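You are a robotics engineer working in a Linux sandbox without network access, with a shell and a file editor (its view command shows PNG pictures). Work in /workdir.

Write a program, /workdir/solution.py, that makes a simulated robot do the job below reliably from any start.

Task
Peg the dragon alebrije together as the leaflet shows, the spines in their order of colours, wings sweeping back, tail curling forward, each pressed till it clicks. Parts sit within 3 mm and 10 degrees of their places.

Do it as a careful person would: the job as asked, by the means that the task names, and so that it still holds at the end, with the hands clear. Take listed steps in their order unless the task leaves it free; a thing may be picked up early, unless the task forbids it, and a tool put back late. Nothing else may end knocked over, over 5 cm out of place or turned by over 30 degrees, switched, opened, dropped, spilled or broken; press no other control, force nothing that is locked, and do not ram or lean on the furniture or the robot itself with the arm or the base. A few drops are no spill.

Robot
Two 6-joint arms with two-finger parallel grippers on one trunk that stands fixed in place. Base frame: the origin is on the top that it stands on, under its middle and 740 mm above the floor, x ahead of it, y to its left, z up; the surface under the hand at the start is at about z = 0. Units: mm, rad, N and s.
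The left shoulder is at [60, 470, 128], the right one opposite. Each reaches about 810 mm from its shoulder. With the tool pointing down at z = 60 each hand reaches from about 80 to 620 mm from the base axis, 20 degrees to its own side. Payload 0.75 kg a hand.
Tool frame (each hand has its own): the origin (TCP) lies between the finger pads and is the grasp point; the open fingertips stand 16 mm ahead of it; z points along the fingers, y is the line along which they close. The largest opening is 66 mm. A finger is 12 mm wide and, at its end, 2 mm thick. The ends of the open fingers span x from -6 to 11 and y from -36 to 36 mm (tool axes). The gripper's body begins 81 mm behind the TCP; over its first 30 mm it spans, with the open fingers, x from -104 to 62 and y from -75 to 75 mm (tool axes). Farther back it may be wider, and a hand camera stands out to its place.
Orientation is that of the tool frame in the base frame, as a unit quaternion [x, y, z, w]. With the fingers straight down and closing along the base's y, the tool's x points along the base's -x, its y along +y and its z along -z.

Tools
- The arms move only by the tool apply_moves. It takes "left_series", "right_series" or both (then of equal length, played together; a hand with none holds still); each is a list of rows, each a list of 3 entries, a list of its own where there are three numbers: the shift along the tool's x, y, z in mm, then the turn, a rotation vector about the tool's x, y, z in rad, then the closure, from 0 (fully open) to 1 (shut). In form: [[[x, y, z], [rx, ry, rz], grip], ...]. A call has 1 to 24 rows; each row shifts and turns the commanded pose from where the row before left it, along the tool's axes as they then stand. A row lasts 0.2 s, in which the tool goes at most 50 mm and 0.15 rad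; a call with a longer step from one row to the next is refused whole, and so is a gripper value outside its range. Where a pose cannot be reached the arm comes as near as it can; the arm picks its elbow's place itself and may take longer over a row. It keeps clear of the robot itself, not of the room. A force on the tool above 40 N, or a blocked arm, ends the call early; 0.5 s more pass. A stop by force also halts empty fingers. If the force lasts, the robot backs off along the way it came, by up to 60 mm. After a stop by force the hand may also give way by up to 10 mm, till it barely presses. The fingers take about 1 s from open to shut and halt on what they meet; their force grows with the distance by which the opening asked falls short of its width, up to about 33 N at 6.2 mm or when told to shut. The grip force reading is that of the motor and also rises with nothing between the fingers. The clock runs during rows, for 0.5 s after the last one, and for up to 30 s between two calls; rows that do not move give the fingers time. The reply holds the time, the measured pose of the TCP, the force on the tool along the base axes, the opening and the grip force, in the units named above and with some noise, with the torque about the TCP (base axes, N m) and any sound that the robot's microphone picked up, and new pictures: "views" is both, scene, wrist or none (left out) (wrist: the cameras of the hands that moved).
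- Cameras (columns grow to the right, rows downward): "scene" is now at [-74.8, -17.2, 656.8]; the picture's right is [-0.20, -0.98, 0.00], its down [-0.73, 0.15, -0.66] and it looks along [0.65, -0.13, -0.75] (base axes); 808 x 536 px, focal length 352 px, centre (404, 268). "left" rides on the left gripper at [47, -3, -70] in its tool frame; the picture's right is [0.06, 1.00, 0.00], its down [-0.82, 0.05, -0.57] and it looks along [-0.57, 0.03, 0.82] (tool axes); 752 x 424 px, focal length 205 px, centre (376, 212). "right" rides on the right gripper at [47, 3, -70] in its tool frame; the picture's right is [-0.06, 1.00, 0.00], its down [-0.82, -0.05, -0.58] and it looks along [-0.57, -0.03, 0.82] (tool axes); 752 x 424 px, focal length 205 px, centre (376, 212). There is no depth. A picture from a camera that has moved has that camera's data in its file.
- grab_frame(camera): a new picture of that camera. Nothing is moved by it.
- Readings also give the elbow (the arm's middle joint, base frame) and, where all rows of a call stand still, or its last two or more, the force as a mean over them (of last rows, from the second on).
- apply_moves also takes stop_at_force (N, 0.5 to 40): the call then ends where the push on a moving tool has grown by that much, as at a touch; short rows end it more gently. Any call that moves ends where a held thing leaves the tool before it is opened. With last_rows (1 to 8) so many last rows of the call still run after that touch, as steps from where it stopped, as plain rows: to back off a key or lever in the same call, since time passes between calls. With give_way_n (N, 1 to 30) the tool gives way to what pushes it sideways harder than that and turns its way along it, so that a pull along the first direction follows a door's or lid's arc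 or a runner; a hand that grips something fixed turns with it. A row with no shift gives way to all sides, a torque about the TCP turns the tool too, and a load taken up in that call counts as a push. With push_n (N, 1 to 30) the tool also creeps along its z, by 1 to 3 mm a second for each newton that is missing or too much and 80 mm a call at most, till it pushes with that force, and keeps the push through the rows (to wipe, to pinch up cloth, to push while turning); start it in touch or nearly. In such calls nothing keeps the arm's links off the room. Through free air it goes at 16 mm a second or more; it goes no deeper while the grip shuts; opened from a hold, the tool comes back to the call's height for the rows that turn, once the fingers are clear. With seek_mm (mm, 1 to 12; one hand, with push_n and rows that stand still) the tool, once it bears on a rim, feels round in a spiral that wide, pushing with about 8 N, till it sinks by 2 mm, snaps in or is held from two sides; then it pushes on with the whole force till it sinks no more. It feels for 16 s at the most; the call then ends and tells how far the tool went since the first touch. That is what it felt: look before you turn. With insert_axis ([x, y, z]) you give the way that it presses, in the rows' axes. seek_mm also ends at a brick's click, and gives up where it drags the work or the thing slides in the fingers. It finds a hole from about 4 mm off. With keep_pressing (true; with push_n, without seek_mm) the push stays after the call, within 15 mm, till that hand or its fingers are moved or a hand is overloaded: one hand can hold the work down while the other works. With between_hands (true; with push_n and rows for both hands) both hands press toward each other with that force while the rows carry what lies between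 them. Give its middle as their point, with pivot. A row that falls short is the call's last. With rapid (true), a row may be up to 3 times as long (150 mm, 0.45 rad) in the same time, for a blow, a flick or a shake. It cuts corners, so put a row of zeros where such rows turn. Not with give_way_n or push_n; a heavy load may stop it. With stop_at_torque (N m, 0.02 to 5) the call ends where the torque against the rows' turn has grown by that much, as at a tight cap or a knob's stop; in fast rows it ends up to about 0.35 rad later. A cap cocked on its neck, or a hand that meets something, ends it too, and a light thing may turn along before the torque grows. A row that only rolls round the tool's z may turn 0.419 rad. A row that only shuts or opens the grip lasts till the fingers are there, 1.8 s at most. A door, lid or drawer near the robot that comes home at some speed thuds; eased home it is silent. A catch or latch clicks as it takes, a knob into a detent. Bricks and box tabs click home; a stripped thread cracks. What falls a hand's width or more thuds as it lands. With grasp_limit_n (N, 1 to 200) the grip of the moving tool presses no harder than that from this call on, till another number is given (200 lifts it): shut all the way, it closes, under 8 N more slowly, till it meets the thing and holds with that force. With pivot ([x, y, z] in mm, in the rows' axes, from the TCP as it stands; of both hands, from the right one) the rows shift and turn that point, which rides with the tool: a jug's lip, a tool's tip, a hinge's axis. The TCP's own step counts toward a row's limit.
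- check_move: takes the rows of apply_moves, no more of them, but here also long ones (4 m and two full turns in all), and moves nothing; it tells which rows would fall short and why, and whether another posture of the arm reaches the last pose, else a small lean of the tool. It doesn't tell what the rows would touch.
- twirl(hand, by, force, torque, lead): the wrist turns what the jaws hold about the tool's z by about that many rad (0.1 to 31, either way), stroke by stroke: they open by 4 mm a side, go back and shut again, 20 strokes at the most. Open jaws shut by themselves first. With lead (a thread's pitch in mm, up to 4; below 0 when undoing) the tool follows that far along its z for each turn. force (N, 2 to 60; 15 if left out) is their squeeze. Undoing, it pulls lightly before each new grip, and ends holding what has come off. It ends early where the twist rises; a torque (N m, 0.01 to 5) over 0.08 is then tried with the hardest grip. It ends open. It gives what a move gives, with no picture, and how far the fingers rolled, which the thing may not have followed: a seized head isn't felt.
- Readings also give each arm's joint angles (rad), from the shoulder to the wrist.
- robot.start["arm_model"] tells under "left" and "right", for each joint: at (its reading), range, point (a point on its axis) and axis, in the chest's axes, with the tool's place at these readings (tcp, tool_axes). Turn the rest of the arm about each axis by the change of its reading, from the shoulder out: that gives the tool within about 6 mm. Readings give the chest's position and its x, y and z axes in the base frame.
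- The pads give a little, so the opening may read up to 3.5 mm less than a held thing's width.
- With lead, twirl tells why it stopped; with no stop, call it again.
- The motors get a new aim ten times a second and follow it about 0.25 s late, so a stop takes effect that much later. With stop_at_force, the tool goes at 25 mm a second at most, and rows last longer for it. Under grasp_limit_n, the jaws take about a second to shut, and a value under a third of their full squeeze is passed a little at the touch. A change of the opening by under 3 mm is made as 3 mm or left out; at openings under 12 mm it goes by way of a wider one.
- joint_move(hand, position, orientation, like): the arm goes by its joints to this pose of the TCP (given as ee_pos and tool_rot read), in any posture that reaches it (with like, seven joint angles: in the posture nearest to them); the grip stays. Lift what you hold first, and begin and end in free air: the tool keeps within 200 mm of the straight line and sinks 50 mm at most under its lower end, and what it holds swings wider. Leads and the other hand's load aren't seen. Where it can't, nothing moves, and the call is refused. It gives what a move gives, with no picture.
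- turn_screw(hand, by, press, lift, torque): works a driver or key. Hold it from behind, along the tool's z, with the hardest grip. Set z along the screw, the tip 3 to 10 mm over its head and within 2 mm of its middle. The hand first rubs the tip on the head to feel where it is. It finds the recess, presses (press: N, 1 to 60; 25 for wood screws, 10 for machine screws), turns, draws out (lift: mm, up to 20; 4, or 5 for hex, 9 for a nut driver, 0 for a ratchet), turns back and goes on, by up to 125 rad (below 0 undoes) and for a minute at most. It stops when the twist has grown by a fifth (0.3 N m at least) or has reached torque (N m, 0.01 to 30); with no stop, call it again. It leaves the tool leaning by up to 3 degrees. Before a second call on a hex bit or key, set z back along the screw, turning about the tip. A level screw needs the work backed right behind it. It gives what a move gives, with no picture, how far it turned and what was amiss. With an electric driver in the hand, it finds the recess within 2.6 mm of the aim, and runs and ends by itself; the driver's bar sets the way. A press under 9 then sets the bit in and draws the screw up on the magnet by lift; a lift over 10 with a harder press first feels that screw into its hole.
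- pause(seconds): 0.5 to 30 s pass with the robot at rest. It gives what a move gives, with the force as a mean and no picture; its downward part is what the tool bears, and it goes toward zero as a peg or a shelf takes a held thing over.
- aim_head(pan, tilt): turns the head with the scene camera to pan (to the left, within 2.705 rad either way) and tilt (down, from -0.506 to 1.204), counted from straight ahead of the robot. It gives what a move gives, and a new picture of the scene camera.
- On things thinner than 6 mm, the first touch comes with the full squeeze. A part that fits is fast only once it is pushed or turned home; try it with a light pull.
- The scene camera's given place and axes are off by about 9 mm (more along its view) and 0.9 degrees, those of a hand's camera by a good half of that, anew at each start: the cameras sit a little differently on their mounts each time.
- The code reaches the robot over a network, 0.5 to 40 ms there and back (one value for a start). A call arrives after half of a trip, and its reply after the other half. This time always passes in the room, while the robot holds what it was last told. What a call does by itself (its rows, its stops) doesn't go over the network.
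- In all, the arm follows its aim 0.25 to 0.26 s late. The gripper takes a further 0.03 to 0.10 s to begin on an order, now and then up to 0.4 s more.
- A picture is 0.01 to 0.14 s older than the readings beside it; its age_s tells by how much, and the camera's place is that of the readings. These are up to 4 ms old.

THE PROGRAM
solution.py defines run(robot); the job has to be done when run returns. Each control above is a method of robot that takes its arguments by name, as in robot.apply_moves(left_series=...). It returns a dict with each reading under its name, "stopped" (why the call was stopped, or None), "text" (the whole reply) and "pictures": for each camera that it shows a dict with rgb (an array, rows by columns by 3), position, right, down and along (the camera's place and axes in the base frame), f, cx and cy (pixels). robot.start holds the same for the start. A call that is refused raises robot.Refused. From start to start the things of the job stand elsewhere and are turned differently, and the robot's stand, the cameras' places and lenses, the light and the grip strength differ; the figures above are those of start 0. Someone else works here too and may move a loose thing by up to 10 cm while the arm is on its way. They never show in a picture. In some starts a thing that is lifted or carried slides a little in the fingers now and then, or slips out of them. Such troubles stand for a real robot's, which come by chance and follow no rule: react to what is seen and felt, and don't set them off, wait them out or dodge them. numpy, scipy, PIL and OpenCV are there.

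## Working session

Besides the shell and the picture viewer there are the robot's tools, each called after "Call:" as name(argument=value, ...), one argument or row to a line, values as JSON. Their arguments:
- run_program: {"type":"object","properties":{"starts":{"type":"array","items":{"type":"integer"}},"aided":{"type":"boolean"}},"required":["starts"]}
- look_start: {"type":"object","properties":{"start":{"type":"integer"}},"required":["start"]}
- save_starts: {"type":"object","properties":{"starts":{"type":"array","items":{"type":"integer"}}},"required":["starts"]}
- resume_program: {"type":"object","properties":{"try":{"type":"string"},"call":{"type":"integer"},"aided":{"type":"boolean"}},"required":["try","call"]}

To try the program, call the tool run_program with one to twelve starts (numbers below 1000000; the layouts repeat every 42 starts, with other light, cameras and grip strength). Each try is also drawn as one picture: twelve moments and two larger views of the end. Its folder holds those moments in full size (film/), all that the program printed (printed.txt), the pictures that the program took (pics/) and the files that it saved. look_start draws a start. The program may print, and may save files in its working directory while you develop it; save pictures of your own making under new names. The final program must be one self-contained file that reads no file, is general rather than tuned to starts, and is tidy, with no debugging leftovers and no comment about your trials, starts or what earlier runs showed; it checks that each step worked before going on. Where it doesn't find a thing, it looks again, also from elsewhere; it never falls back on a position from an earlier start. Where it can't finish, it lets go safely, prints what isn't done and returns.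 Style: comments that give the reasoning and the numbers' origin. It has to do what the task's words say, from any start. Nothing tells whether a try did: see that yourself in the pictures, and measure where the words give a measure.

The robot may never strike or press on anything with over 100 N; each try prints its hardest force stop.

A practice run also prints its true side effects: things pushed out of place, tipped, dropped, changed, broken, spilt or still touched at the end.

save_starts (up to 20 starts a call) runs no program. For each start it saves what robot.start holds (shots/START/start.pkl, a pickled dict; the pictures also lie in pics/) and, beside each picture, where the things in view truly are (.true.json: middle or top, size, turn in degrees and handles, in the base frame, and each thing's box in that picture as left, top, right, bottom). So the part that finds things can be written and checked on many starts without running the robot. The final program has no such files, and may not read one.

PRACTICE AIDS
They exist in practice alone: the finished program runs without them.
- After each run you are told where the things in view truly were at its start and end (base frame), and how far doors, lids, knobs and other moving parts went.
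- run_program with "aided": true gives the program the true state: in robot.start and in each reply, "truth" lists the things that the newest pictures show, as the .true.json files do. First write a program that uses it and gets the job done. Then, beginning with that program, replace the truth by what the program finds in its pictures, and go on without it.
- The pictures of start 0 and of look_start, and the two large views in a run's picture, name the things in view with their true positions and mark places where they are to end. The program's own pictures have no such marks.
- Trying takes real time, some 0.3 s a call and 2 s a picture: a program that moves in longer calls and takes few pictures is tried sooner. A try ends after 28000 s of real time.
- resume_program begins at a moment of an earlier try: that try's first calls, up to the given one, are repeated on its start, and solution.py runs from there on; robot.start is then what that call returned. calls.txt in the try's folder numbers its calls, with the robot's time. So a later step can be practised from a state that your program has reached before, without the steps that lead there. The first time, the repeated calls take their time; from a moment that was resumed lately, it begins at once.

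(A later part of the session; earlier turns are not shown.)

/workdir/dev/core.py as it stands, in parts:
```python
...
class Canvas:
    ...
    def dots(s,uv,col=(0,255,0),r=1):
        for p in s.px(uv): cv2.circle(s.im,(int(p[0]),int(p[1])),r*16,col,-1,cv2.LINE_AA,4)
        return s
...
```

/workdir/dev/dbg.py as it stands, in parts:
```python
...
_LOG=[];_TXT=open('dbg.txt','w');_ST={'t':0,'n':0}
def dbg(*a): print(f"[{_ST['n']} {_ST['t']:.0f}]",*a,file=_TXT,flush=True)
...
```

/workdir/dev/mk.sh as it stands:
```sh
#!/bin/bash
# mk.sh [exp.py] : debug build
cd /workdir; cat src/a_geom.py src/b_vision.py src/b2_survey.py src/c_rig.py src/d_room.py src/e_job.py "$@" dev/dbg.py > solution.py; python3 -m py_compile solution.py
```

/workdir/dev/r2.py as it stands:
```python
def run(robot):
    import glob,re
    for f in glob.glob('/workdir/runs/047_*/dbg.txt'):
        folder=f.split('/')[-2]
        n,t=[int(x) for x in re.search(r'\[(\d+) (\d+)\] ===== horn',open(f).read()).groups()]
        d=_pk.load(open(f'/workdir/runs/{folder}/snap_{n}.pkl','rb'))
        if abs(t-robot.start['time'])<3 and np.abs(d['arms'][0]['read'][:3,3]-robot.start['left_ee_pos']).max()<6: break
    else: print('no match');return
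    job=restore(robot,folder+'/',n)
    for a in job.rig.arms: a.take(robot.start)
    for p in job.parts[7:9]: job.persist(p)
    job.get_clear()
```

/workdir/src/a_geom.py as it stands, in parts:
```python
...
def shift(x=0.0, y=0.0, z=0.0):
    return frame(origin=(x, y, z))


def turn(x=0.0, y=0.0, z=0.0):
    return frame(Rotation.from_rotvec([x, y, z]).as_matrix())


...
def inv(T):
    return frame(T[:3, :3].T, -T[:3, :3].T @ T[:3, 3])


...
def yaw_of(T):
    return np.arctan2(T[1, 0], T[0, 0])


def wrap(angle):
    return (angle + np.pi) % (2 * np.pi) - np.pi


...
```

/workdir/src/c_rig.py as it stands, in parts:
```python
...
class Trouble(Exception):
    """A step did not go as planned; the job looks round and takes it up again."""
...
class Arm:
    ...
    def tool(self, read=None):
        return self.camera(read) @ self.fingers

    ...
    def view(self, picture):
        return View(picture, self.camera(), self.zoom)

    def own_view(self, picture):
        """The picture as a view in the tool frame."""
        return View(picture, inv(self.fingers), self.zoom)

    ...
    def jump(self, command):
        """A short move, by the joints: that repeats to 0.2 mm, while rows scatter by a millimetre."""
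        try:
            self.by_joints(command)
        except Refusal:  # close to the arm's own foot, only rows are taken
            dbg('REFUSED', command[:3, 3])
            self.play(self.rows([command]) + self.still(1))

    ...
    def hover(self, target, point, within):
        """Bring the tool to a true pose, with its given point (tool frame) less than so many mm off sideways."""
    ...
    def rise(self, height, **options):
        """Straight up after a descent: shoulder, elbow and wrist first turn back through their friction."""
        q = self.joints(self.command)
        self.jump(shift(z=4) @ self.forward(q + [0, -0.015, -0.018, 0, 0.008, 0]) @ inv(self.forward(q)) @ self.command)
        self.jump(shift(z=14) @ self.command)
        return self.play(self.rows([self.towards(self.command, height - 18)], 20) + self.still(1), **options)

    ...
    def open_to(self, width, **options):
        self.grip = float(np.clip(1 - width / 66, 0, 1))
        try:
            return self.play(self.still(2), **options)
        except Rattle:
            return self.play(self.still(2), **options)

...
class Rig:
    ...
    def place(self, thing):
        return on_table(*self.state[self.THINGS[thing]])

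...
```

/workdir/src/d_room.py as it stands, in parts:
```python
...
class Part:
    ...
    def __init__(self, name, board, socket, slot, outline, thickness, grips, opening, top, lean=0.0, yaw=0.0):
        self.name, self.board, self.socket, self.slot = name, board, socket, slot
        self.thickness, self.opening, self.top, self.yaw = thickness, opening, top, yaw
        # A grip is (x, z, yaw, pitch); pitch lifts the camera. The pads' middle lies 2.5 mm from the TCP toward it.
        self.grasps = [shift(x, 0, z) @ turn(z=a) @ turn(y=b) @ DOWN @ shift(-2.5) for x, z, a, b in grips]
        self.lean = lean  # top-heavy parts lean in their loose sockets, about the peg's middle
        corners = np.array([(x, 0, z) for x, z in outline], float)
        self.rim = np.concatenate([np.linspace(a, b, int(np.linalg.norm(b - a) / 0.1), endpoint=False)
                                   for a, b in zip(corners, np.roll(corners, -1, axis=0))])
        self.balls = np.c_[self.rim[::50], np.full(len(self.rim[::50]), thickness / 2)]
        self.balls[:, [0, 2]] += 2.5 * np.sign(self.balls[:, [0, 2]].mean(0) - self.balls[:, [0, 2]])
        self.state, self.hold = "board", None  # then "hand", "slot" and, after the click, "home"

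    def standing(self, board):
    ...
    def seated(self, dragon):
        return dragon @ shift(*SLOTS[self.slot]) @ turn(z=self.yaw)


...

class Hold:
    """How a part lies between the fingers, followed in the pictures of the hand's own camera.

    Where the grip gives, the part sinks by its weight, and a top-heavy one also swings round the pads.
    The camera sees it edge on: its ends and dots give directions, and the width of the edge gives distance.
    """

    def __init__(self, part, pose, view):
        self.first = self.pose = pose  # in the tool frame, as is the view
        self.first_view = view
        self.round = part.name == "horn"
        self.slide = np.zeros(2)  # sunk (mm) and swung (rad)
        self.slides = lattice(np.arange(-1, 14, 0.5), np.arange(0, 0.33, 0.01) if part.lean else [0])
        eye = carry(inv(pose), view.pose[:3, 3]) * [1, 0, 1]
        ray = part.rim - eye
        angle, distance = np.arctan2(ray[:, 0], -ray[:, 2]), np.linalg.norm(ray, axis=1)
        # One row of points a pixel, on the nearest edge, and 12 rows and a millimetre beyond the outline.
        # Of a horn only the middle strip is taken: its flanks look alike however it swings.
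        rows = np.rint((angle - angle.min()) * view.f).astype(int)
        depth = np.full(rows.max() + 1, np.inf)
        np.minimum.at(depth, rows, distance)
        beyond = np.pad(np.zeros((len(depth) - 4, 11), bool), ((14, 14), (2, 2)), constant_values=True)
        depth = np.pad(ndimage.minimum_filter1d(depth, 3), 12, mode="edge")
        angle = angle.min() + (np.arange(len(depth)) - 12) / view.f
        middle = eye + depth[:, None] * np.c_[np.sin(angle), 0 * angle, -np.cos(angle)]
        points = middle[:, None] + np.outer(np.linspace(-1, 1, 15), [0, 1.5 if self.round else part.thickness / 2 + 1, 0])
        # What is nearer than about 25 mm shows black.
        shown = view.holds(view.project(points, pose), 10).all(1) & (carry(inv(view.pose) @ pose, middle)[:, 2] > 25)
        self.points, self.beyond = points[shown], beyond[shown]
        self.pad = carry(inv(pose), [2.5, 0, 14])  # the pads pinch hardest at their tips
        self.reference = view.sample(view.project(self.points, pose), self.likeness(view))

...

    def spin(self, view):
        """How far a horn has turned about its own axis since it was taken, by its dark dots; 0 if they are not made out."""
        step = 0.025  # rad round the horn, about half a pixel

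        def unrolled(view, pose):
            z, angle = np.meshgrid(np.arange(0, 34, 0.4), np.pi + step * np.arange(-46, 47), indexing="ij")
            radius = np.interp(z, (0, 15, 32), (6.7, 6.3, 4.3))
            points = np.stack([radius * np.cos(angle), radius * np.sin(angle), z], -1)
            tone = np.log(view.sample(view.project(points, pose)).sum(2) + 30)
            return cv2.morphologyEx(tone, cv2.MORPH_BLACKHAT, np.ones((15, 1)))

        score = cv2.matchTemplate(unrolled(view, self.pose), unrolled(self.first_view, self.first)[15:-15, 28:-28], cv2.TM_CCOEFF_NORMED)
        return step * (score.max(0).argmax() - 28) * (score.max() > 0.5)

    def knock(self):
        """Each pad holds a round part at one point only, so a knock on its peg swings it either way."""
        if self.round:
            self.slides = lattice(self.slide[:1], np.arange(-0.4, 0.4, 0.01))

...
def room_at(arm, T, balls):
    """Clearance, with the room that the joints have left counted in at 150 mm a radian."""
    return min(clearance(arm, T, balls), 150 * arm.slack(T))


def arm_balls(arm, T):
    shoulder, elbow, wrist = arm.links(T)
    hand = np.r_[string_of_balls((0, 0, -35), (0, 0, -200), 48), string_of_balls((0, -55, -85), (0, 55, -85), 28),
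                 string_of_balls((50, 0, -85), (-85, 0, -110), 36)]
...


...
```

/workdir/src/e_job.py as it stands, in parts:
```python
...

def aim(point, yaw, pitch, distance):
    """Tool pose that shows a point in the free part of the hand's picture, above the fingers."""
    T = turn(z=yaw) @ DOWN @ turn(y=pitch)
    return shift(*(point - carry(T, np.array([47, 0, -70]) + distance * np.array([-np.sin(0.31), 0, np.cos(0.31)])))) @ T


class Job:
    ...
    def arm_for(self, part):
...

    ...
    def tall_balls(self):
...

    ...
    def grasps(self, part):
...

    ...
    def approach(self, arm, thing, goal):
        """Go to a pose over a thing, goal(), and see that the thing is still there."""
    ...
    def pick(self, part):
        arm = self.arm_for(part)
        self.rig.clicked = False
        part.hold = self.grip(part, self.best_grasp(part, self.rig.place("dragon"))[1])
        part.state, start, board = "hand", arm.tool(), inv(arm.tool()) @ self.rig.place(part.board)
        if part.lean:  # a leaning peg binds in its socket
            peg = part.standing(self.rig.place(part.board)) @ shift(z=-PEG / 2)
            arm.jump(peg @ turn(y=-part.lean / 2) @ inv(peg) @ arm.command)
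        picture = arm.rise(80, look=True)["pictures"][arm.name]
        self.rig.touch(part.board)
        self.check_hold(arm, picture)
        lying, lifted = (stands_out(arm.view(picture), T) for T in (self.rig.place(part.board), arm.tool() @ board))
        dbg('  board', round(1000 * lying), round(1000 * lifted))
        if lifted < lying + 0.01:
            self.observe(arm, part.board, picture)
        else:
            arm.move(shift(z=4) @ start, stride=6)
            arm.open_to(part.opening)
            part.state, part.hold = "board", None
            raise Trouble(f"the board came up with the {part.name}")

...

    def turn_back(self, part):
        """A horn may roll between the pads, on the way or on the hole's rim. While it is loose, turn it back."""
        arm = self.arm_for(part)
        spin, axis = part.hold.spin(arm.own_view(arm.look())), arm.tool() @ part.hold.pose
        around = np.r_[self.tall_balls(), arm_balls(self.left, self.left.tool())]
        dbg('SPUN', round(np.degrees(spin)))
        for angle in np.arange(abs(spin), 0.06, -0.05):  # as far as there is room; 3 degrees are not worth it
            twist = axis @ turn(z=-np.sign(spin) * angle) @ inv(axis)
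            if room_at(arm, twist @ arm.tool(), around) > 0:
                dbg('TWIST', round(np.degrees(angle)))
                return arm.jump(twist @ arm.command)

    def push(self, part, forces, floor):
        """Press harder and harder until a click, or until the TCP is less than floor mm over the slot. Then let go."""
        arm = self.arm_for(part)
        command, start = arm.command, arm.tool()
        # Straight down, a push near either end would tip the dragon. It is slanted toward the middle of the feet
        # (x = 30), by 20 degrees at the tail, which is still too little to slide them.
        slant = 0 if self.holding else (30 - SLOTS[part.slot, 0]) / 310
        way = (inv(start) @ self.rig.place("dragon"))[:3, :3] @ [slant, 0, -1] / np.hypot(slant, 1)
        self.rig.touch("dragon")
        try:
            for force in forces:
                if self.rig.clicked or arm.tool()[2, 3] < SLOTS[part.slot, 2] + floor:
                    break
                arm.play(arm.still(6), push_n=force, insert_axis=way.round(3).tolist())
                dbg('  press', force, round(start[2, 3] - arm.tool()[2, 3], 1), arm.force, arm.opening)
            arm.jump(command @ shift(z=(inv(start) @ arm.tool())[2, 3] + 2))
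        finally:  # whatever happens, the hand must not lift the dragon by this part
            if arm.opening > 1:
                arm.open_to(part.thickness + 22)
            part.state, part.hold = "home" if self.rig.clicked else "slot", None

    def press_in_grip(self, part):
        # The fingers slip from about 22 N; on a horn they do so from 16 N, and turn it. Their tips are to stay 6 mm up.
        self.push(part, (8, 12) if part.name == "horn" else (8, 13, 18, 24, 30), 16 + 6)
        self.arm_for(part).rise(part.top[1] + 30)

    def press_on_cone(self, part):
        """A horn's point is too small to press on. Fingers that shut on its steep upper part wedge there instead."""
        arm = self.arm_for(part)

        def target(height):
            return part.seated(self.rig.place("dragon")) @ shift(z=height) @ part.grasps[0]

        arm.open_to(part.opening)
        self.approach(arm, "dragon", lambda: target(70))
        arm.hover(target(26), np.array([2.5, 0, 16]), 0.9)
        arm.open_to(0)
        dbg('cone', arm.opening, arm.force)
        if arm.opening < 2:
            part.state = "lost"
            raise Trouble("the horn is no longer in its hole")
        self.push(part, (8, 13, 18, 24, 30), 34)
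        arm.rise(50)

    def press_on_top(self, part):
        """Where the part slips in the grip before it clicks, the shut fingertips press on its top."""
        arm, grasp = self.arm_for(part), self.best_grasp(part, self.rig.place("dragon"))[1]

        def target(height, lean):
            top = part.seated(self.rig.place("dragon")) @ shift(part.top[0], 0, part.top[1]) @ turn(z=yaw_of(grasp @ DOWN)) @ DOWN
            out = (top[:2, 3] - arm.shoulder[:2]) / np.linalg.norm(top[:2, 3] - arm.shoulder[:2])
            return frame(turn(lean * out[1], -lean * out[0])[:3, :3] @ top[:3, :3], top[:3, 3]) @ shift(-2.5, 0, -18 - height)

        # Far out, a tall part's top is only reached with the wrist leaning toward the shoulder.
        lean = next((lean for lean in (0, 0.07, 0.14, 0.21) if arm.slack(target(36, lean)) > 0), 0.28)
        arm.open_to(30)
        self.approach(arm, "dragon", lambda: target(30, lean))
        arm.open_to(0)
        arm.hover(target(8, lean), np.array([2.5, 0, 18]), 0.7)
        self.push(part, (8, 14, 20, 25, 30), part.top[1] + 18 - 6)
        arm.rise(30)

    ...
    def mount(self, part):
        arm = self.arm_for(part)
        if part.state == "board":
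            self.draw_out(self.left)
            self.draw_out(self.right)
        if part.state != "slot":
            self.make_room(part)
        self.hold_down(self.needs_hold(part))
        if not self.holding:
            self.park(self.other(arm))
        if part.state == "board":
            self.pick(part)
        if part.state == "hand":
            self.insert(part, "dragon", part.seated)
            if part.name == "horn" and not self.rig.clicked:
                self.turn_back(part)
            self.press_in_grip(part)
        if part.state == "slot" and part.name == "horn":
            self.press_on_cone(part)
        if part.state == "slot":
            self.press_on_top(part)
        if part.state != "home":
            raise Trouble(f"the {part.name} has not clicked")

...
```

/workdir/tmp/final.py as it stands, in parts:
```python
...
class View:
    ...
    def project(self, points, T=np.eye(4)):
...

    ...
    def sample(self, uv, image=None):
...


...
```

```bash
cd /workdir; cp -r src tmp/src_052; python - <<'E'
s=open('src/d_room.py').read()
a=s.index("    def spin(self, view):");b=s.index("    def knock(self):")
s=s[:a]+s[b:]
s=s.replace("        self.first_view = view\n","")
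s=s.replace('''class Hold:
''','''class Dots:
    """The dark dots on a horn, as its hand sees them. Being round, it shows by nothing else how it is turned."""
    STEP = 0.025  # rad round the horn, about half a pixel

    def __init__(self, view, pose):
        self.middle = self.unrolled(view, pose)[15:-15, 32:-32]

    def unrolled(self, view, pose):
        z, angle = np.meshgrid(np.arange(0, 34, 0.4), np.pi + self.STEP * np.arange(-50, 51), indexing="ij")
        radius = np.interp(z, (0, 15, 32), (6.7, 6.3, 4.3))
        points = np.stack([radius * np.cos(angle), radius * np.sin(angle), z], -1)
        tone = np.log(view.sample(view.project(points, pose)).sum(2) + 30)
        return cv2.morphologyEx(tone, cv2.MORPH_BLACKHAT, np.ones((15, 1)))

    def spin(self, view, pose):
        """How far the horn is turned about its own axis from a pose; 0 where the dots are not made out."""
        score = cv2.matchTemplate(self.unrolled(view, pose), self.middle, cv2.TM_CCOEFF_NORMED)
        dbg('  dots', score.max(), np.unravel_index(score.argmax(), score.shape))
        return self.STEP * (score.max(0).argmax() - 32) * (score.max() > 0.5)


class Hold:
''')
s=s.replace('''        self.round = part.name == "horn"
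''','''        self.round = part.name == "horn"
        self.dots = Dots(view, pose) if self.round else None
''')
s=s.replace('''        self.state, self.hold = "board", None  # then "hand", "slot" and, after the click, "home"
''','''        self.state = "board"  # then "hand", "slot" and, after the click, "home"
        self.hold = self.dots = None
''')
open('src/d_room.py','w').write(s)

s=open('src/e_job.py').read()
a=s.index("    def turn_back(self, part):");b=s.index("    def push(self, part, forces, floor):")
s=s[:a]+s[b:]
s=s.replace('''            if part.name == "horn" and not self.rig.clicked:
                self.turn_back(part)
''','')
s=s.replace('''        part.state, start, board = "hand", arm.tool(), inv(arm.tool()) @ self.rig.place(part.board)
''','''        part.state, part.dots = "hand", part.hold.dots
        start, board = arm.tool(), inv(arm.tool()) @ self.rig.place(part.board)
''')
s=s.replace('''        # The fingers slip from about 22 N; on a horn they do so from 16 N, and turn it. Their tips are to stay 6 mm up.
        self.push(part, (8, 12) if part.name == "horn" else (8, 13, 18, 24, 30), 16 + 6)
''','''        # The fingers slip from about 22 N, and their tips are to stay 6 mm up. A horn, on which they slip sooner,
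        # is only let down into its hole.
        self.push(part, () if part.name == "horn" else FORCES, 16 + 6)
''')
a=s.index("    def press_on_cone(self, part):");b=s.index("    def press_on_top(self, part):")
s=s[:a]+'''    def press_on_cone(self, part):
        """A horn's point is too small to press on. Fingers that shut on its steep upper part wedge there instead."""
        arm, grasp = self.arm_for(part), shift(z=26) @ part.grasps[0]

        def target():
            return part.seated(self.rig.place("dragon")) @ grasp

        arm.open_to(part.opening)
        self.approach(arm, "dragon", lambda: shift(z=44) @ target())
        arm.hover(target(), np.array([2.5, 0, 16]), 0.9)
        start, around = arm.command, np.r_[self.tall_balls(), arm_balls(self.left, self.left.tool())]
        # The horn may have rolled between the pads or on the hole's rim. While it is loose, it is turned back,
        # in several strokes where the hand has no room for the whole angle. 3 degrees are not worth a stroke.
        for stroke in range(3):
            if stroke:
                arm.open_to(part.opening)
                arm.jump(start)
            picture = arm.open_to(0, look=True)["pictures"][arm.name]
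            dbg('cone', arm.opening, arm.force)
            if arm.opening < 2:
                part.state = "lost"
                raise Trouble("the horn is no longer in its hole")
            spin = part.dots.spin(arm.own_view(picture), inv(grasp))
            twists = [inv(grasp) @ turn(z=-np.sign(spin) * angle) @ grasp for angle in np.arange(abs(spin), 0.05, -0.05)]
            free = [twist for twist in twists if room_at(arm, arm.tool() @ twist, around) > 0]
            dbg('SPUN', round(np.degrees(spin)), len(twists), len(free), [round(np.degrees(wrap(np.radians(t['yaw']) - yaw_of(self.rig.place('dragon'))))) for t in _LOG[-1].get('truth', []) if 'horn' in t['name'] and np.linalg.norm((t['centre'] - arm.tool()[:3, 3])[:2]) < 12])
            if free:
                arm.jump(start @ free[0])
            if not free or free[0] is twists[0]:
                break
        self.push(part, FORCES, 34)
        arm.rise(50)

'''+s[b:]
s=s.replace("self.push(part, (8, 14, 20, 25, 30), part.top[1] + 18 - 6)","self.push(part, FORCES, part.top[1] + 18 - 6)")
s=s.replace('''

def aim(point''','''FORCES = 8, 13, 18, 24, 30  # N. Pegs differ in what they take; 30 is the most that the robot pushes with


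def aim(point''',1)
open('src/e_job.py','w').write(s)
E
sed -i 's/047_\*/05[2]_*/' dev/r2.py; bash dev/mk.sh dev/r2.py; sed -n 1,14p src/e_job.py; grep -m1 "===== horn" runs/052_start{1028,1018,1017}/dbg.txt
```

```text
# ---------------------------------------------------------------------------
# The job
# ---------------------------------------------------------------------------

CRUISE = 255.0  # at this height of the TCP, a carried peg passes 20 mm over the finished dragon
# A slot takes a tip from 1.3 mm off. Along the pads (x), where the part can slide, the search goes wider.
FEELING = ((0, 0), (0, 0), (2, 0), (-2, 0), (0, 1.6), (0, -1.6), (4, 0), (-4, 0),
           (2, 1.6), (-2, -1.6), (2, -1.6), (-2, 1.6), (6, 0), (-6, 0))
FORCES = 8, 13, 18, 24, 30  # N. Pegs differ in what they take; 30 is the most that the robot pushes with


def aim(point, yaw, pitch, distance):
    """Tool pose that shows a point in the free part of the hand's picture, above the fingers."""
    T = turn(z=yaw) @ DOWN @ turn(y=pitch)
runs/052_start1028/dbg.txt:[297 446] ===== horn board
runs/052_start1018/dbg.txt:[273 437] ===== horn board
runs/052_start1017/dbg.txt:[292 438] ===== horn board
```

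```bash
cd /workdir && wc -l src/*.py solution.py && cat dev/r2.py && cat dev/mk.sh dev/final.sh
```

```text
    71 src/a_geom.py
    97 src/b2_survey.py
   368 src/b_vision.py
   313 src/c_rig.py
   316 src/d_room.py
   708 src/e_job.py
  1931 solution.py
  3804 total
def run(robot):
    import glob,re
    for f in glob.glob('/workdir/runs/05[2]_*/dbg.txt'):
        folder=f.split('/')[-2]
        n,t=[int(x) for x in re.search(r'\[(\d+) (\d+)\] ===== horn',open(f).read()).groups()]
        d=_pk.load(open(f'/workdir/runs/{folder}/snap_{n}.pkl','rb'))
        if abs(t-robot.start['time'])<3 and np.abs(d['arms'][0]['read'][:3,3]-robot.start['left_ee_pos']).max()<6: break
    else: print('no match');return
    job=restore(robot,folder+'/',n)
    for a in job.rig.arms: a.take(robot.start)
    for p in job.parts[7:9]: job.persist(p)
    job.get_clear()
#!/bin/bash
# mk.sh [exp.py] : debug build
cd /workdir; cat src/a_geom.py src/b_vision.py src/b2_survey.py src/c_rig.py src/d_room.py src/e_job.py "$@" dev/dbg.py > solution.py; python3 -m py_compile solution.py
#!/bin/bash
# final build: sources without the debug lines -> $1 (default solution.py)
cd /workdir; python3 - "${1:-solution.py}" <<'P'
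import sys
parts=[open('src/'+f+'.py').read() for f in('a_geom','b_vision','b2_survey','c_rig','d_room','e_job')]
s='\n\n\n'.join(''.join(l for l in p.splitlines(True) if 'dbg(' not in l).strip('\n') for p in parts)+'\n'
open(sys.argv[1],'w').write(s);compile(s,'x','exec');print(len(s.splitlines()),'lines, longest',max(map(len,s.splitlines())))
P
```

```bash
cd /workdir && cat src/e_job.py | head -420
```

```text
# ---------------------------------------------------------------------------
# The job
# ---------------------------------------------------------------------------

CRUISE = 255.0  # at this height of the TCP, a carried peg passes 20 mm over the finished dragon
# A slot takes a tip from 1.3 mm off. Along the pads (x), where the part can slide, the search goes wider.
FEELING = ((0, 0), (0, 0), (2, 0), (-2, 0), (0, 1.6), (0, -1.6), (4, 0), (-4, 0),
           (2, 1.6), (-2, -1.6), (2, -1.6), (-2, 1.6), (6, 0), (-6, 0))
FORCES = 8, 13, 18, 24, 30  # N. Pegs differ in what they take; 30 is the most that the robot pushes with


def aim(point, yaw, pitch, distance):
    """Tool pose that shows a point in the free part of the hand's picture, above the fingers."""
    T = turn(z=yaw) @ DOWN @ turn(y=pitch)
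    return shift(*(point - carry(T, np.array([47, 0, -70]) + distance * np.array([-np.sin(0.31), 0, np.cos(0.31)])))) @ T


class Job:
    def __init__(self, robot):
        self.rig, self.parts = Rig(robot), leaflet_steps()
        self.left, self.right = self.rig.arms
        self.paint = self.leaflet = self.overview = None
        self.bias = np.zeros(2)  # how far the head camera misplaces things
        self.holding = False  # whether the left hand holds the rump down

    # ----- where things are -----

    def other(self, arm):
        return self.right if arm is self.left else self.left

    def arm_for(self, part):
        return self.left if part.board == "left board" else self.right

    def on_board(self, board):
        return [p for p in self.parts if p.board == board and p.state == "board"]

    def empty_sockets(self, board):
        return [p.socket for p in self.parts if p.board == board and p.state != "board"]

    def dragon_balls(self, D, parts=None):
        parts = [p for p in self.parts if p.state in ("slot", "home")] if parts is None else parts
        return np.concatenate([placed(D, DRAGON)] + [placed(p.seated(D), p.balls) for p in parts])

    def board_balls(self, board):
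        B = self.rig.place(board)
        return np.concatenate([placed(B, BOARD_BALLS)] + [placed(p.standing(B), p.balls) for p in self.on_board(board)])

    def tall_balls(self):
        return POLE if self.leaflet is None else np.r_[POLE, placed(self.leaflet, LEAFLET)]

    def all_balls(self, arm):
        other = self.other(arm)
        return np.r_[self.tall_balls(), self.dragon_balls(self.rig.place("dragon")), self.board_balls("left board"),
                     self.board_balls("right board"), arm_balls(other, other.tool())]

    def rough_place(self, view, cues, thing, around, within, swing):
        if thing == "dragon":
            rating, T = search(view, dragon_template(cues), around, within, swing)
        else:
            spots = [(*p.socket, 36) for p in self.on_board(thing)]
            spots += [(p.socket[0] + 30, p.socket[1], 80) for p in self.on_board(thing) if p.top[1] > 80]
            rating, T = search(view, board_template(cues, np.array(spots).reshape(-1, 3)), around, within, swing)
        dbg('rough', thing, round(rating, 2), T[:2, 3], np.degrees(yaw_of(T)))
        return T if rating > 0.45 else None

    def survey(self):
        """Find everything with the head camera, the arms out of its way."""
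        missing, found = {"dragon": 0, "left board": 340, "right board": -340}, {}
        for pan, tilt in ((0, 1.0), (0.5, 0.85), (-0.5, 0.85)):
            picture = self.rig.call("aim_head", pan=pan, tilt=tilt)["pictures"]["scene"]
            view = View(picture, shift(*-self.bias) @ camera_pose(picture))
            cues = Cues(view)
            if pan == 0:
                self.overview = view
                rating, T = search(view, leaflet_template(cues), on_table(450, 0, -np.pi / 2), 280, 1.0)
                self.leaflet = T if rating > 0.25 else self.leaflet
            for thing, y in list(missing.items()):
                # At first a thing may be turned any way; later it has at most been pushed aside.
                around, within, swing = ((on_table(300, y, 0), 300, np.pi) if self.paint is None
                                         else (self.rig.place(thing), 200, 1.2))
                T = self.rough_place(view, cues, thing, around, within, swing)
                if T is not None:
                    found[thing] = T
                    del missing[thing]
            if not missing:
                return found
        if self.paint is None:
            raise Trouble("not found: " + ", ".join(missing))
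        return found

    def observe(self, arm, thing, picture=None):
        """Measure a thing's place in a hand picture. Returns its pose as seen, or None."""
        picture = arm.look() if picture is None else picture
        view, T, spread = arm.view(picture), self.rig.place(thing), self.rig.spread(arm, thing)
        unsure = np.hypot(*spread[:2]) > 25
        if thing != "dragon":
            found = fit_board(view, T, spread, 34 if unsure else 14, self.empty_sockets(thing))
        elif self.paint is not None:
            found = self.paint.fit(view, T, spread, 28 if unsure else 12)
        else:
            found = fit_slots(view, T, spread)
            if found is None and unsure:  # from afar, head and rump look much alike
                found = fit_slots(view, T @ turn(z=np.pi), spread)
                if found is not None:
                    self.rig.forget(thing, T @ turn(z=np.pi))
        if found is None:
            dbg('NOT SEEN', thing)
            return None
        seen = inv(view.pose) @ found[0]
        flat = self.rig.update(arm, thing, seen, found[1])
        dbg(arm.name, thing, 'innov', d6(inv(T) @ found[0]), flat, '->', self.rig.state[self.rig.THINGS[thing]] * [1, 1, 57.3])
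        return arm.camera() @ seen if flat else None

    # ----- getting about -----

    def travel(self, arm, goal, look=False):
        """Up, across and down to a pose, round the leaflet, the pole and the other arm."""
        def raised(T):
            top = arm.towards(T, CRUISE - T[2, 3])
            inward = np.r_[arm.shoulder[:2] - T[:2, 3], 0] / np.linalg.norm(arm.shoulder[:2] - T[:2, 3])
            high = [shift(*(d * inward + [0, 0, max(CRUISE - T[2, 3], 0)])) @ T for d in range(0, 100, 5)]
            return [top, next((T for T in high if arm.slack(T) > 0), top)]

        if np.linalg.norm(to6(inv(arm.tool()) @ goal) * [1, 1, 0, 100, 100, 100]) < 25:
            return arm.move(goal, look=look).get("pictures", {}).get(arm.name)
        balls, goal = self.all_balls(arm), arm.reading_for(goal)
        up, down = raised(arm.command), raised(goal)[::-1]
        a, b = arm.joints(up[1]), arm.joints(down[0])
        best = -np.inf, None
        # Ways by one or two corners, each drawn in toward the shoulder.
        for corners in [()] + [((share, radius),) for radius in (400, 330, 260) for share in (0.5, 0.8, 0.2)] + [
                ((0, radius), (1, radius)) for radius in (400, 330, 260)]:
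            via = []
            for share, radius in corners:
                q = a + share * (b - a)
                via.append(frame(arm.forward(q)[:3, :3], [*(arm.shoulder[:2] + radius * np.array([np.cos(q[0]), np.sin(q[0])])), CRUISE]))
            poses = arm.path(up[1], via + down[:1], 40, 0.25) + down[:1]
            room = min(min(clearance(arm, T, balls, arm.opening), 400 * (arm.slack(T) + 0.1)) for T in poses)
            if room > best[0] + 3:
                best = room, via
            if room > 30:
                break
        dbg('  travel', arm.name, goal[:3, 3], 'room', round(best[0]), len(best[1]))
        reply = arm.play(arm.rows(up + best[1] + down + [goal]) + arm.still(1), look=look)
        return reply["pictures"][arm.name] if look else None

    def park(self, arm):
        goal = shift(290, arm.shoulder[1], 300) @ DOWN
        if np.linalg.norm(arm.read[:3, 3] - goal[:3, 3]) > 40:
            self.travel(arm, goal)

    def look_at(self, arm, point, yaw, pitch, distance):
        """A picture of a point from the free pose that comes nearest to the one asked for."""
        balls = self.all_balls(arm)
        changes = [(0.26 * i, 0.15 * j, 30 * k) for i in range(-11, 13) for j in range(-6, 3) for k in range(3)]
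        for turned, tilted, farther in sorted(changes, key=lambda c: 0.4 * abs(c[0]) + abs(c[1]) + c[2] / 150):
            T = aim(point, yaw + turned, pitch + tilted, distance + farther)
            if arm.slack(T) > 0.08 and np.hypot(*(T[:2, 3] - arm.shoulder[:2])) > 150 and clearance(arm, T, balls, 66) > 30:
                return self.travel(arm, T, look=True)
        raise Trouble(f"the {arm.name} hand has no place to look from")

    def across(self, arm, T):
        """The hand's yaw that lays a thing's length across the picture, with the camera on the near side."""
        out = np.arctan2(*(T[:2, 3] - arm.shoulder[:2])[::-1])
        return min((yaw_of(T) + side * np.pi / 2 for side in (-1, 1)), key=lambda yaw: abs(wrap(yaw - out)))

    # ----- getting to know the robot and the things -----

    def calibrate(self, rough, aside):
        """Look at the dragon and its own board with each hand, and learn the arms' errors from that."""
        self.rig.reset()
        for thing, T in rough.items():
            self.rig.forget(thing, T)
        paint, sightings, spines = Paint(), 0, []
        for arm in sorted(self.rig.arms, key=lambda arm: np.linalg.norm(arm.shoulder - rough["dragon"][:3, 3])):
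            board, shots, boards = arm.name + " board", [], []
            # Views from differing sides and slants tell the joints' offsets from the camera's.
            for x, turned, pitch in ((-40, 0, 0.15), (30, 0, 0.15), (-10, -0.5 * arm.side, -0.35)):
                D = self.rig.place("dragon")
                picture = self.look_at(arm, carry(D, [x, 0, 100]), self.across(arm, D) + turned + aside, pitch, 175)
                shots.append((picture, arm.opening))
                seen = self.observe(arm, "dragon", picture)
                if seen is not None:
                    paint.learn(arm.view(picture), seen)
                    sightings += 1
            for turned, pitch, opening in ((0, 0, 66), (np.pi / 2, 0, 40), (0, -0.4, 66)):
                B = self.rig.place(board)
                arm.open_to(opening)
                picture = self.look_at(arm, carry(B, [0, 0, 18]), yaw_of(B) + turned + aside, pitch, 210)
                shots.append((picture, arm.opening))
                seen = self.observe(arm, board, picture)
                if seen is not None:
                    boards.append((arm.view(picture), seen))
            self.park(arm)
            fingers = find_fingers([(View(picture, arm.mount, arm.zoom), opening) for picture, opening in shots])
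            if fingers is None or len(boards) < 2 or sightings < 2:
                raise Trouble(f"the {arm.name} camera did not make out its fingers, its board and the dragon")
            arm.fingers = inv(arm.mount) @ fingers
            dbg('fingers', d6(fingers), 'cal', np.degrees(self.rig.state[arm.errors][:6]))
            if arm is self.left:
                self.sort_spines(boards)
        return paint

    def sort_spines(self, boards):
        """Give each colour the socket in which it stands."""
        shown = np.zeros((7, 7))
        for view, B in boards:
            cues = Cues(view)
            uv = view.project([np.c_[lattice(x + np.arange(-5, 6), y + np.arange(-2, 3)), np.full(55, 40)]
                               for x, y in SPINE_SOCKETS], B)
            shown += [view.sample(uv, np.float32(cues.paint * np.exp(-(cues.hue_off(hue) / 16) ** 2))).mean(1)
                      for hue in HUES.values()]
        colours, sockets = linear_sum_assignment(shown, maximize=True)
        dbg('colours', sockets, shown[colours, sockets])
        for part, socket in zip(self.parts, sockets):
            part.socket = SPINE_SOCKETS[socket]

    def has_moved(self, thing, before):
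        """Whether a thing looks different in two head pictures taken alike."""
        balls = self.dragon_balls(self.rig.place(thing)) if thing == "dragon" else self.board_balls(thing)
        uv = before.project(balls[::3, None, :3] + np.pad(lattice(range(-12, 13, 3), range(-12, 13, 3)), ((0, 0), (0, 1))))
        old, new = (view.sample(uv[before.holds(uv)]) for view in (before, self.overview))
        share = np.mean(np.abs(old - new * old.mean(0) / new.mean(0)).max(1) > 40)
        dbg('changed', thing, round(share, 3))
        return share > 0.05

    def prepare(self):
        """A thing that is moved during the calibration would spoil it, so it is then done again."""
        for arm in self.rig.arms:
            arm.move(shift(290, arm.shoulder[1], 300) @ DOWN)
        rough = self.survey()
        for aside in (0, 0.3, -0.3, 0.6, -0.6):
            before = self.overview
            try:
                paint = self.calibrate(rough, aside)
            except Trouble as trouble:
                print(trouble)
                dbg('TROUBLE', trouble)
                paint = None
                self.get_clear()
            again = self.survey()
            if paint is not None and not any([self.has_moved(thing, before) for thing in rough]):
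                break
            rough = again
        if paint is None:
            raise Trouble("the cameras could not be calibrated")
        self.paint = paint
        self.bias = np.median([T[:2, 3] - self.rig.place(thing)[:2, 3] for thing, T in rough.items()], axis=0)
        if self.leaflet is not None:
            self.leaflet = shift(*-self.bias) @ self.leaflet

    # ----- the dragon's place -----

    def needs_hold(self, part):
        """The head overhangs the front legs: a push of 10 N there tips the dragon."""
        return bool(SLOTS[part.slot, 0] < -60)

    def grasps(self, part):
        return part.grasps if part.hold is None else [inv(part.hold.pose)]

    def best_grasp(self, part, D):
        """The grasp with the most room at the board and at the dragon, and that room in mm."""
        arm, tall = self.arm_for(part), self.tall_balls()
        if self.needs_hold(part):
            tall = np.r_[tall, arm_balls(self.left, D @ BACK)]
        earlier = self.dragon_balls(D, self.parts[:self.parts.index(part)])
        options = []
        for grasp in self.grasps(part):
            put = part.seated(D) @ grasp
            room = min(clearance(arm, put, tall), 150 * arm.slack(shift(z=65) @ put), 200 * (3.02 - abs(arm.joints(put)[5] - self.rig.state[arm.errors][5])))
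            if self.needs_hold(part):
                room = min(room, 150 * self.left.slack(shift(z=60) @ D @ BACK), clearance(self.left, D @ BACK, self.tall_balls()))
            if part.hold is None:
                take = part.standing(self.rig.place(part.board)) @ grasp
                fixed = room_at(arm, take, self.tall_balls())
                room = min(room, clearance(arm, take, np.r_[earlier, tall[len(self.tall_balls()):]]), np.inf if fixed > 0 else fixed)
                options.append((min(room, fixed, 25) - 1e-3 * len(options), room, grasp))
            else:
                options.append((room, room, grasp))
        return max(options, key=lambda option: option[0])[1:]

    def plan_room(self, part, margin, squeeze=0):
        """A slide to a place that suits this part and the others of its stage, if possible the next stage too."""
        stages = [[p for p in self.parts[k:m] if p.state in ("board", "hand")] for k, m in ((0, 7), (7, 11), (11, 14))]
        now = next(k for k, stage in enumerate(stages) if part in stage)
        stages = [stage for stage in stages[now:] if stage]

        def reach(stage, D):
            """Least slack of the arms' joints over the ends of a stage."""
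            slacks = [np.max([self.arm_for(p).slack(p.seated(D) @ shift(z=65) @ grasp) for grasp in self.grasps(p)], axis=0)
                      for p in (stage[0], stage[-1])]
            return np.min(slacks + [self.left.slack(D @ shift(z=60) @ BACK)] * self.needs_hold(stage[0]), axis=0)

        def beyond(D):
            return len(stages) > 1 and reach(stages[1], D) < 0.8 * margin / 150

        def wanted(D):
            own = reach(stages[0], D)
            return np.where(own > margin / 150, 600 * np.maximum(0.4 - own, 0), np.inf) + 500 * beyond(D)  # a bent arm is stiffer

        def fault(D):
            if any(self.best_grasp(p, D)[0] < margin for p in stages[0][::-1]):
                return np.inf
            if len(stages) == 1 or beyond(D):
                return 0
            return 500 * any(self.best_grasp(p, D)[0] < 0.8 * margin for p in stages[1][::-1])

        free = [arm for arm in self.rig.arms if not any(p.state == "hand" and self.arm_for(p) is arm for p in self.parts)]
        taken = {p.name for p in self.parts if p.state in ("slot", "home")}
        grasps = [RUMP] * ("tail" not in taken) + [SNOUT_LEANING if "horn" in taken else SNOUT]
        plates = np.array([[*arm.shoulder[:2], 0, 125] for arm in self.rig.arms])
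        tall = self.tall_balls()
        low = np.r_[tall[tall[:, 2] < 190], plates, self.board_balls("left board"), self.board_balls("right board")]
        holds = [(arm, grasp) for arm in free for grasp in grasps]
        low, tall = (balls - [0, 0, 0, squeeze] for balls in (low, tall[tall[:, 2] > 125]))
        return holds and plan_slide(self.rig.place("dragon"), low, tall, holds, wanted, fault)

    def slide(self, arm, grasp, poses):
        planned = self.rig.place("dragon")
        self.park(self.other(arm))
        arm.open_to(66)
        self.approach(arm, "dragon", lambda: arm.towards(self.rig.place("dragon") @ grasp, 85))
        if np.linalg.norm(to6(inv(planned) @ self.rig.place("dragon")) * [1, 1, 0, 0, 0, 150]) > 25:
            raise Trouble("the dragon is not where the slide was planned from")
        target = self.rig.place("dragon") @ grasp
        arm.move(arm.towards(target, 60), shift(z=20) @ target, stride=20)
        arm.hover(target, np.zeros(3), 2.5)
        arm.open_to(fork(grasp))
        dbg('dragon grip', arm.opening, arm.force)
        start, lag = arm.tool(), inv(arm.read) @ arm.command
        goals = [D @ inv(planned) @ start for D in poses]
        try:
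            commands = [arm.reading_for(T) @ lag for T in goals]
            arm.shove(commands)
            # The load leaves the hand up to 15 mm behind: make that up, then take the strain off the arm.
            behind = np.clip(goals[-1][:2, 3] - arm.tool()[:2, 3], -15, 15)
            dbg('slid', behind, d6(inv(goals[-1]) @ arm.tool()), arm.force, arm.opening)
            arm.shove([shift(*share * behind) @ commands[-1] for share in (1, 1, 0.2)])
        finally:
            self.rig.forget("dragon", arm.tool() @ inv(start) @ self.rig.place("dragon"))
            arm.open_to(66)
            picture = arm.rise(100, look=True)["pictures"][arm.name]
        if self.observe(arm, "dragon", picture) is None:
            self.locate(arm, "dragon")
        dbg('slid off by', d6(inv(poses[-1]) @ self.rig.place("dragon")))

    def make_room(self, part):
        """Slide the dragon until the hands reach this part's slot and those of its stage."""
        unfinished = False
        for _ in range(12):
            stage = [p for p in self.parts if p.state in ("board", "hand") and self.arm_for(p) is self.arm_for(part)
                     and self.needs_hold(p) == self.needs_hold(part)]
            room = min(self.best_grasp(p, self.rig.place("dragon"))[0] for p in stage)
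            dbg('room', part.name, round(room))
            if room > 8 and not unfinished:
                return
            self.hold_down(False)
            # The balls are drawn generously: where there is no way between them, they are made smaller.
            legs = self.plan_room(part, 22) or room <= 8 and (self.plan_room(part, 16, 7) or self.plan_room(part, 11, 14))
            if not legs:
                break
            # The dragon strays a little from the plan, so it is looked at again after each stretch.
            (arm, grasp), poses = legs[0]
            count = len(poses) if len(poses) < 13 else 9
            unfinished = len(legs) > 1 or count < len(poses)
            dbg('SLIDE', arm.name, grasp[0, 3], [len(leg[1]) for leg in legs], poses[count - 1][:2, 3], np.degrees(yaw_of(poses[count - 1])))
            self.slide(arm, grasp, poses[:count])
        if self.best_grasp(part, self.rig.place("dragon"))[0] < 0:
            raise Trouble(f"there is no room to work on the {part.name}")

    def locate(self, arm, thing):
        """Look at a thing from well above, and from another side if need be."""
        T = self.rig.place(thing)
        for turned in (0, 0.8, -0.8):
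            picture = self.look_at(arm, carry(T, [0, 0, 100 if thing == "dragon" else 18]), self.across(arm, T) + turned, 0, 220)
            if self.observe(arm, thing, picture) is not None:
                return
            self.rig.forget(thing)
        raise Trouble(f"the {thing} is not where it was")

    def approach(self, arm, thing, goal):
        """Go to a pose over a thing, goal(), and see that the thing is still there."""
        located = False
        for _ in range(3):
            picture = self.travel(arm, goal(), look=True)
            self.check_hold(arm, picture)
            if self.observe(arm, thing, picture) is None and not located:
                self.locate(arm, thing)  # if it does not show from the work pose, this look has to do
                located = True
            elif np.linalg.norm((goal() - arm.tool())[:2, 3]) < 25:
                return
        raise Trouble(f"the {arm.name} hand does not get over the {thing}")

    # ----- one part -----

    def check_hold(self, arm, picture):
        """See how the part in this hand, if any, lies there now."""
        for part in self.parts:
            if part.state == "hand" and self.arm_for(part) is arm:
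                if arm.opening < part.thickness / 3:
                    part.state, part.hold = "lost", None
                    raise Trouble(f"the {part.name} has slipped out")
                part.hold.follow(arm.own_view(picture))
                dbg('  held', round(part.hold.quality, 2), part.hold.slide * [1, 57.3], d6(inv(part.hold.first) @ part.hold.pose @ shift(z=-PEG))[[0, 2, 4]] + [0, PEG, 0], arm.opening)

    def grip(self, part, grasp):
        """Shut the fingers on a part that stands on its board. Returns how it then lies between them."""
        arm = self.arm_for(part)

        def target(height):
            return shift(z=height) @ part.standing(self.rig.place(part.board)) @ grasp

        arm.open_to(part.opening)
        clear = max(p.top[1] for p in self.on_board(part.board)) + 45 - grasp[2, 3]
        self.approach(arm, part.board, lambda: target(max(clear, 85)))
        arm.move(target(clear), target(40), stride=20)
        self.observe(arm, part.board)
        arm.hover(target(0), np.zeros(3), 0.9)
        try:
            picture = arm.open_to(0, look=True)["pictures"][arm.name]
```

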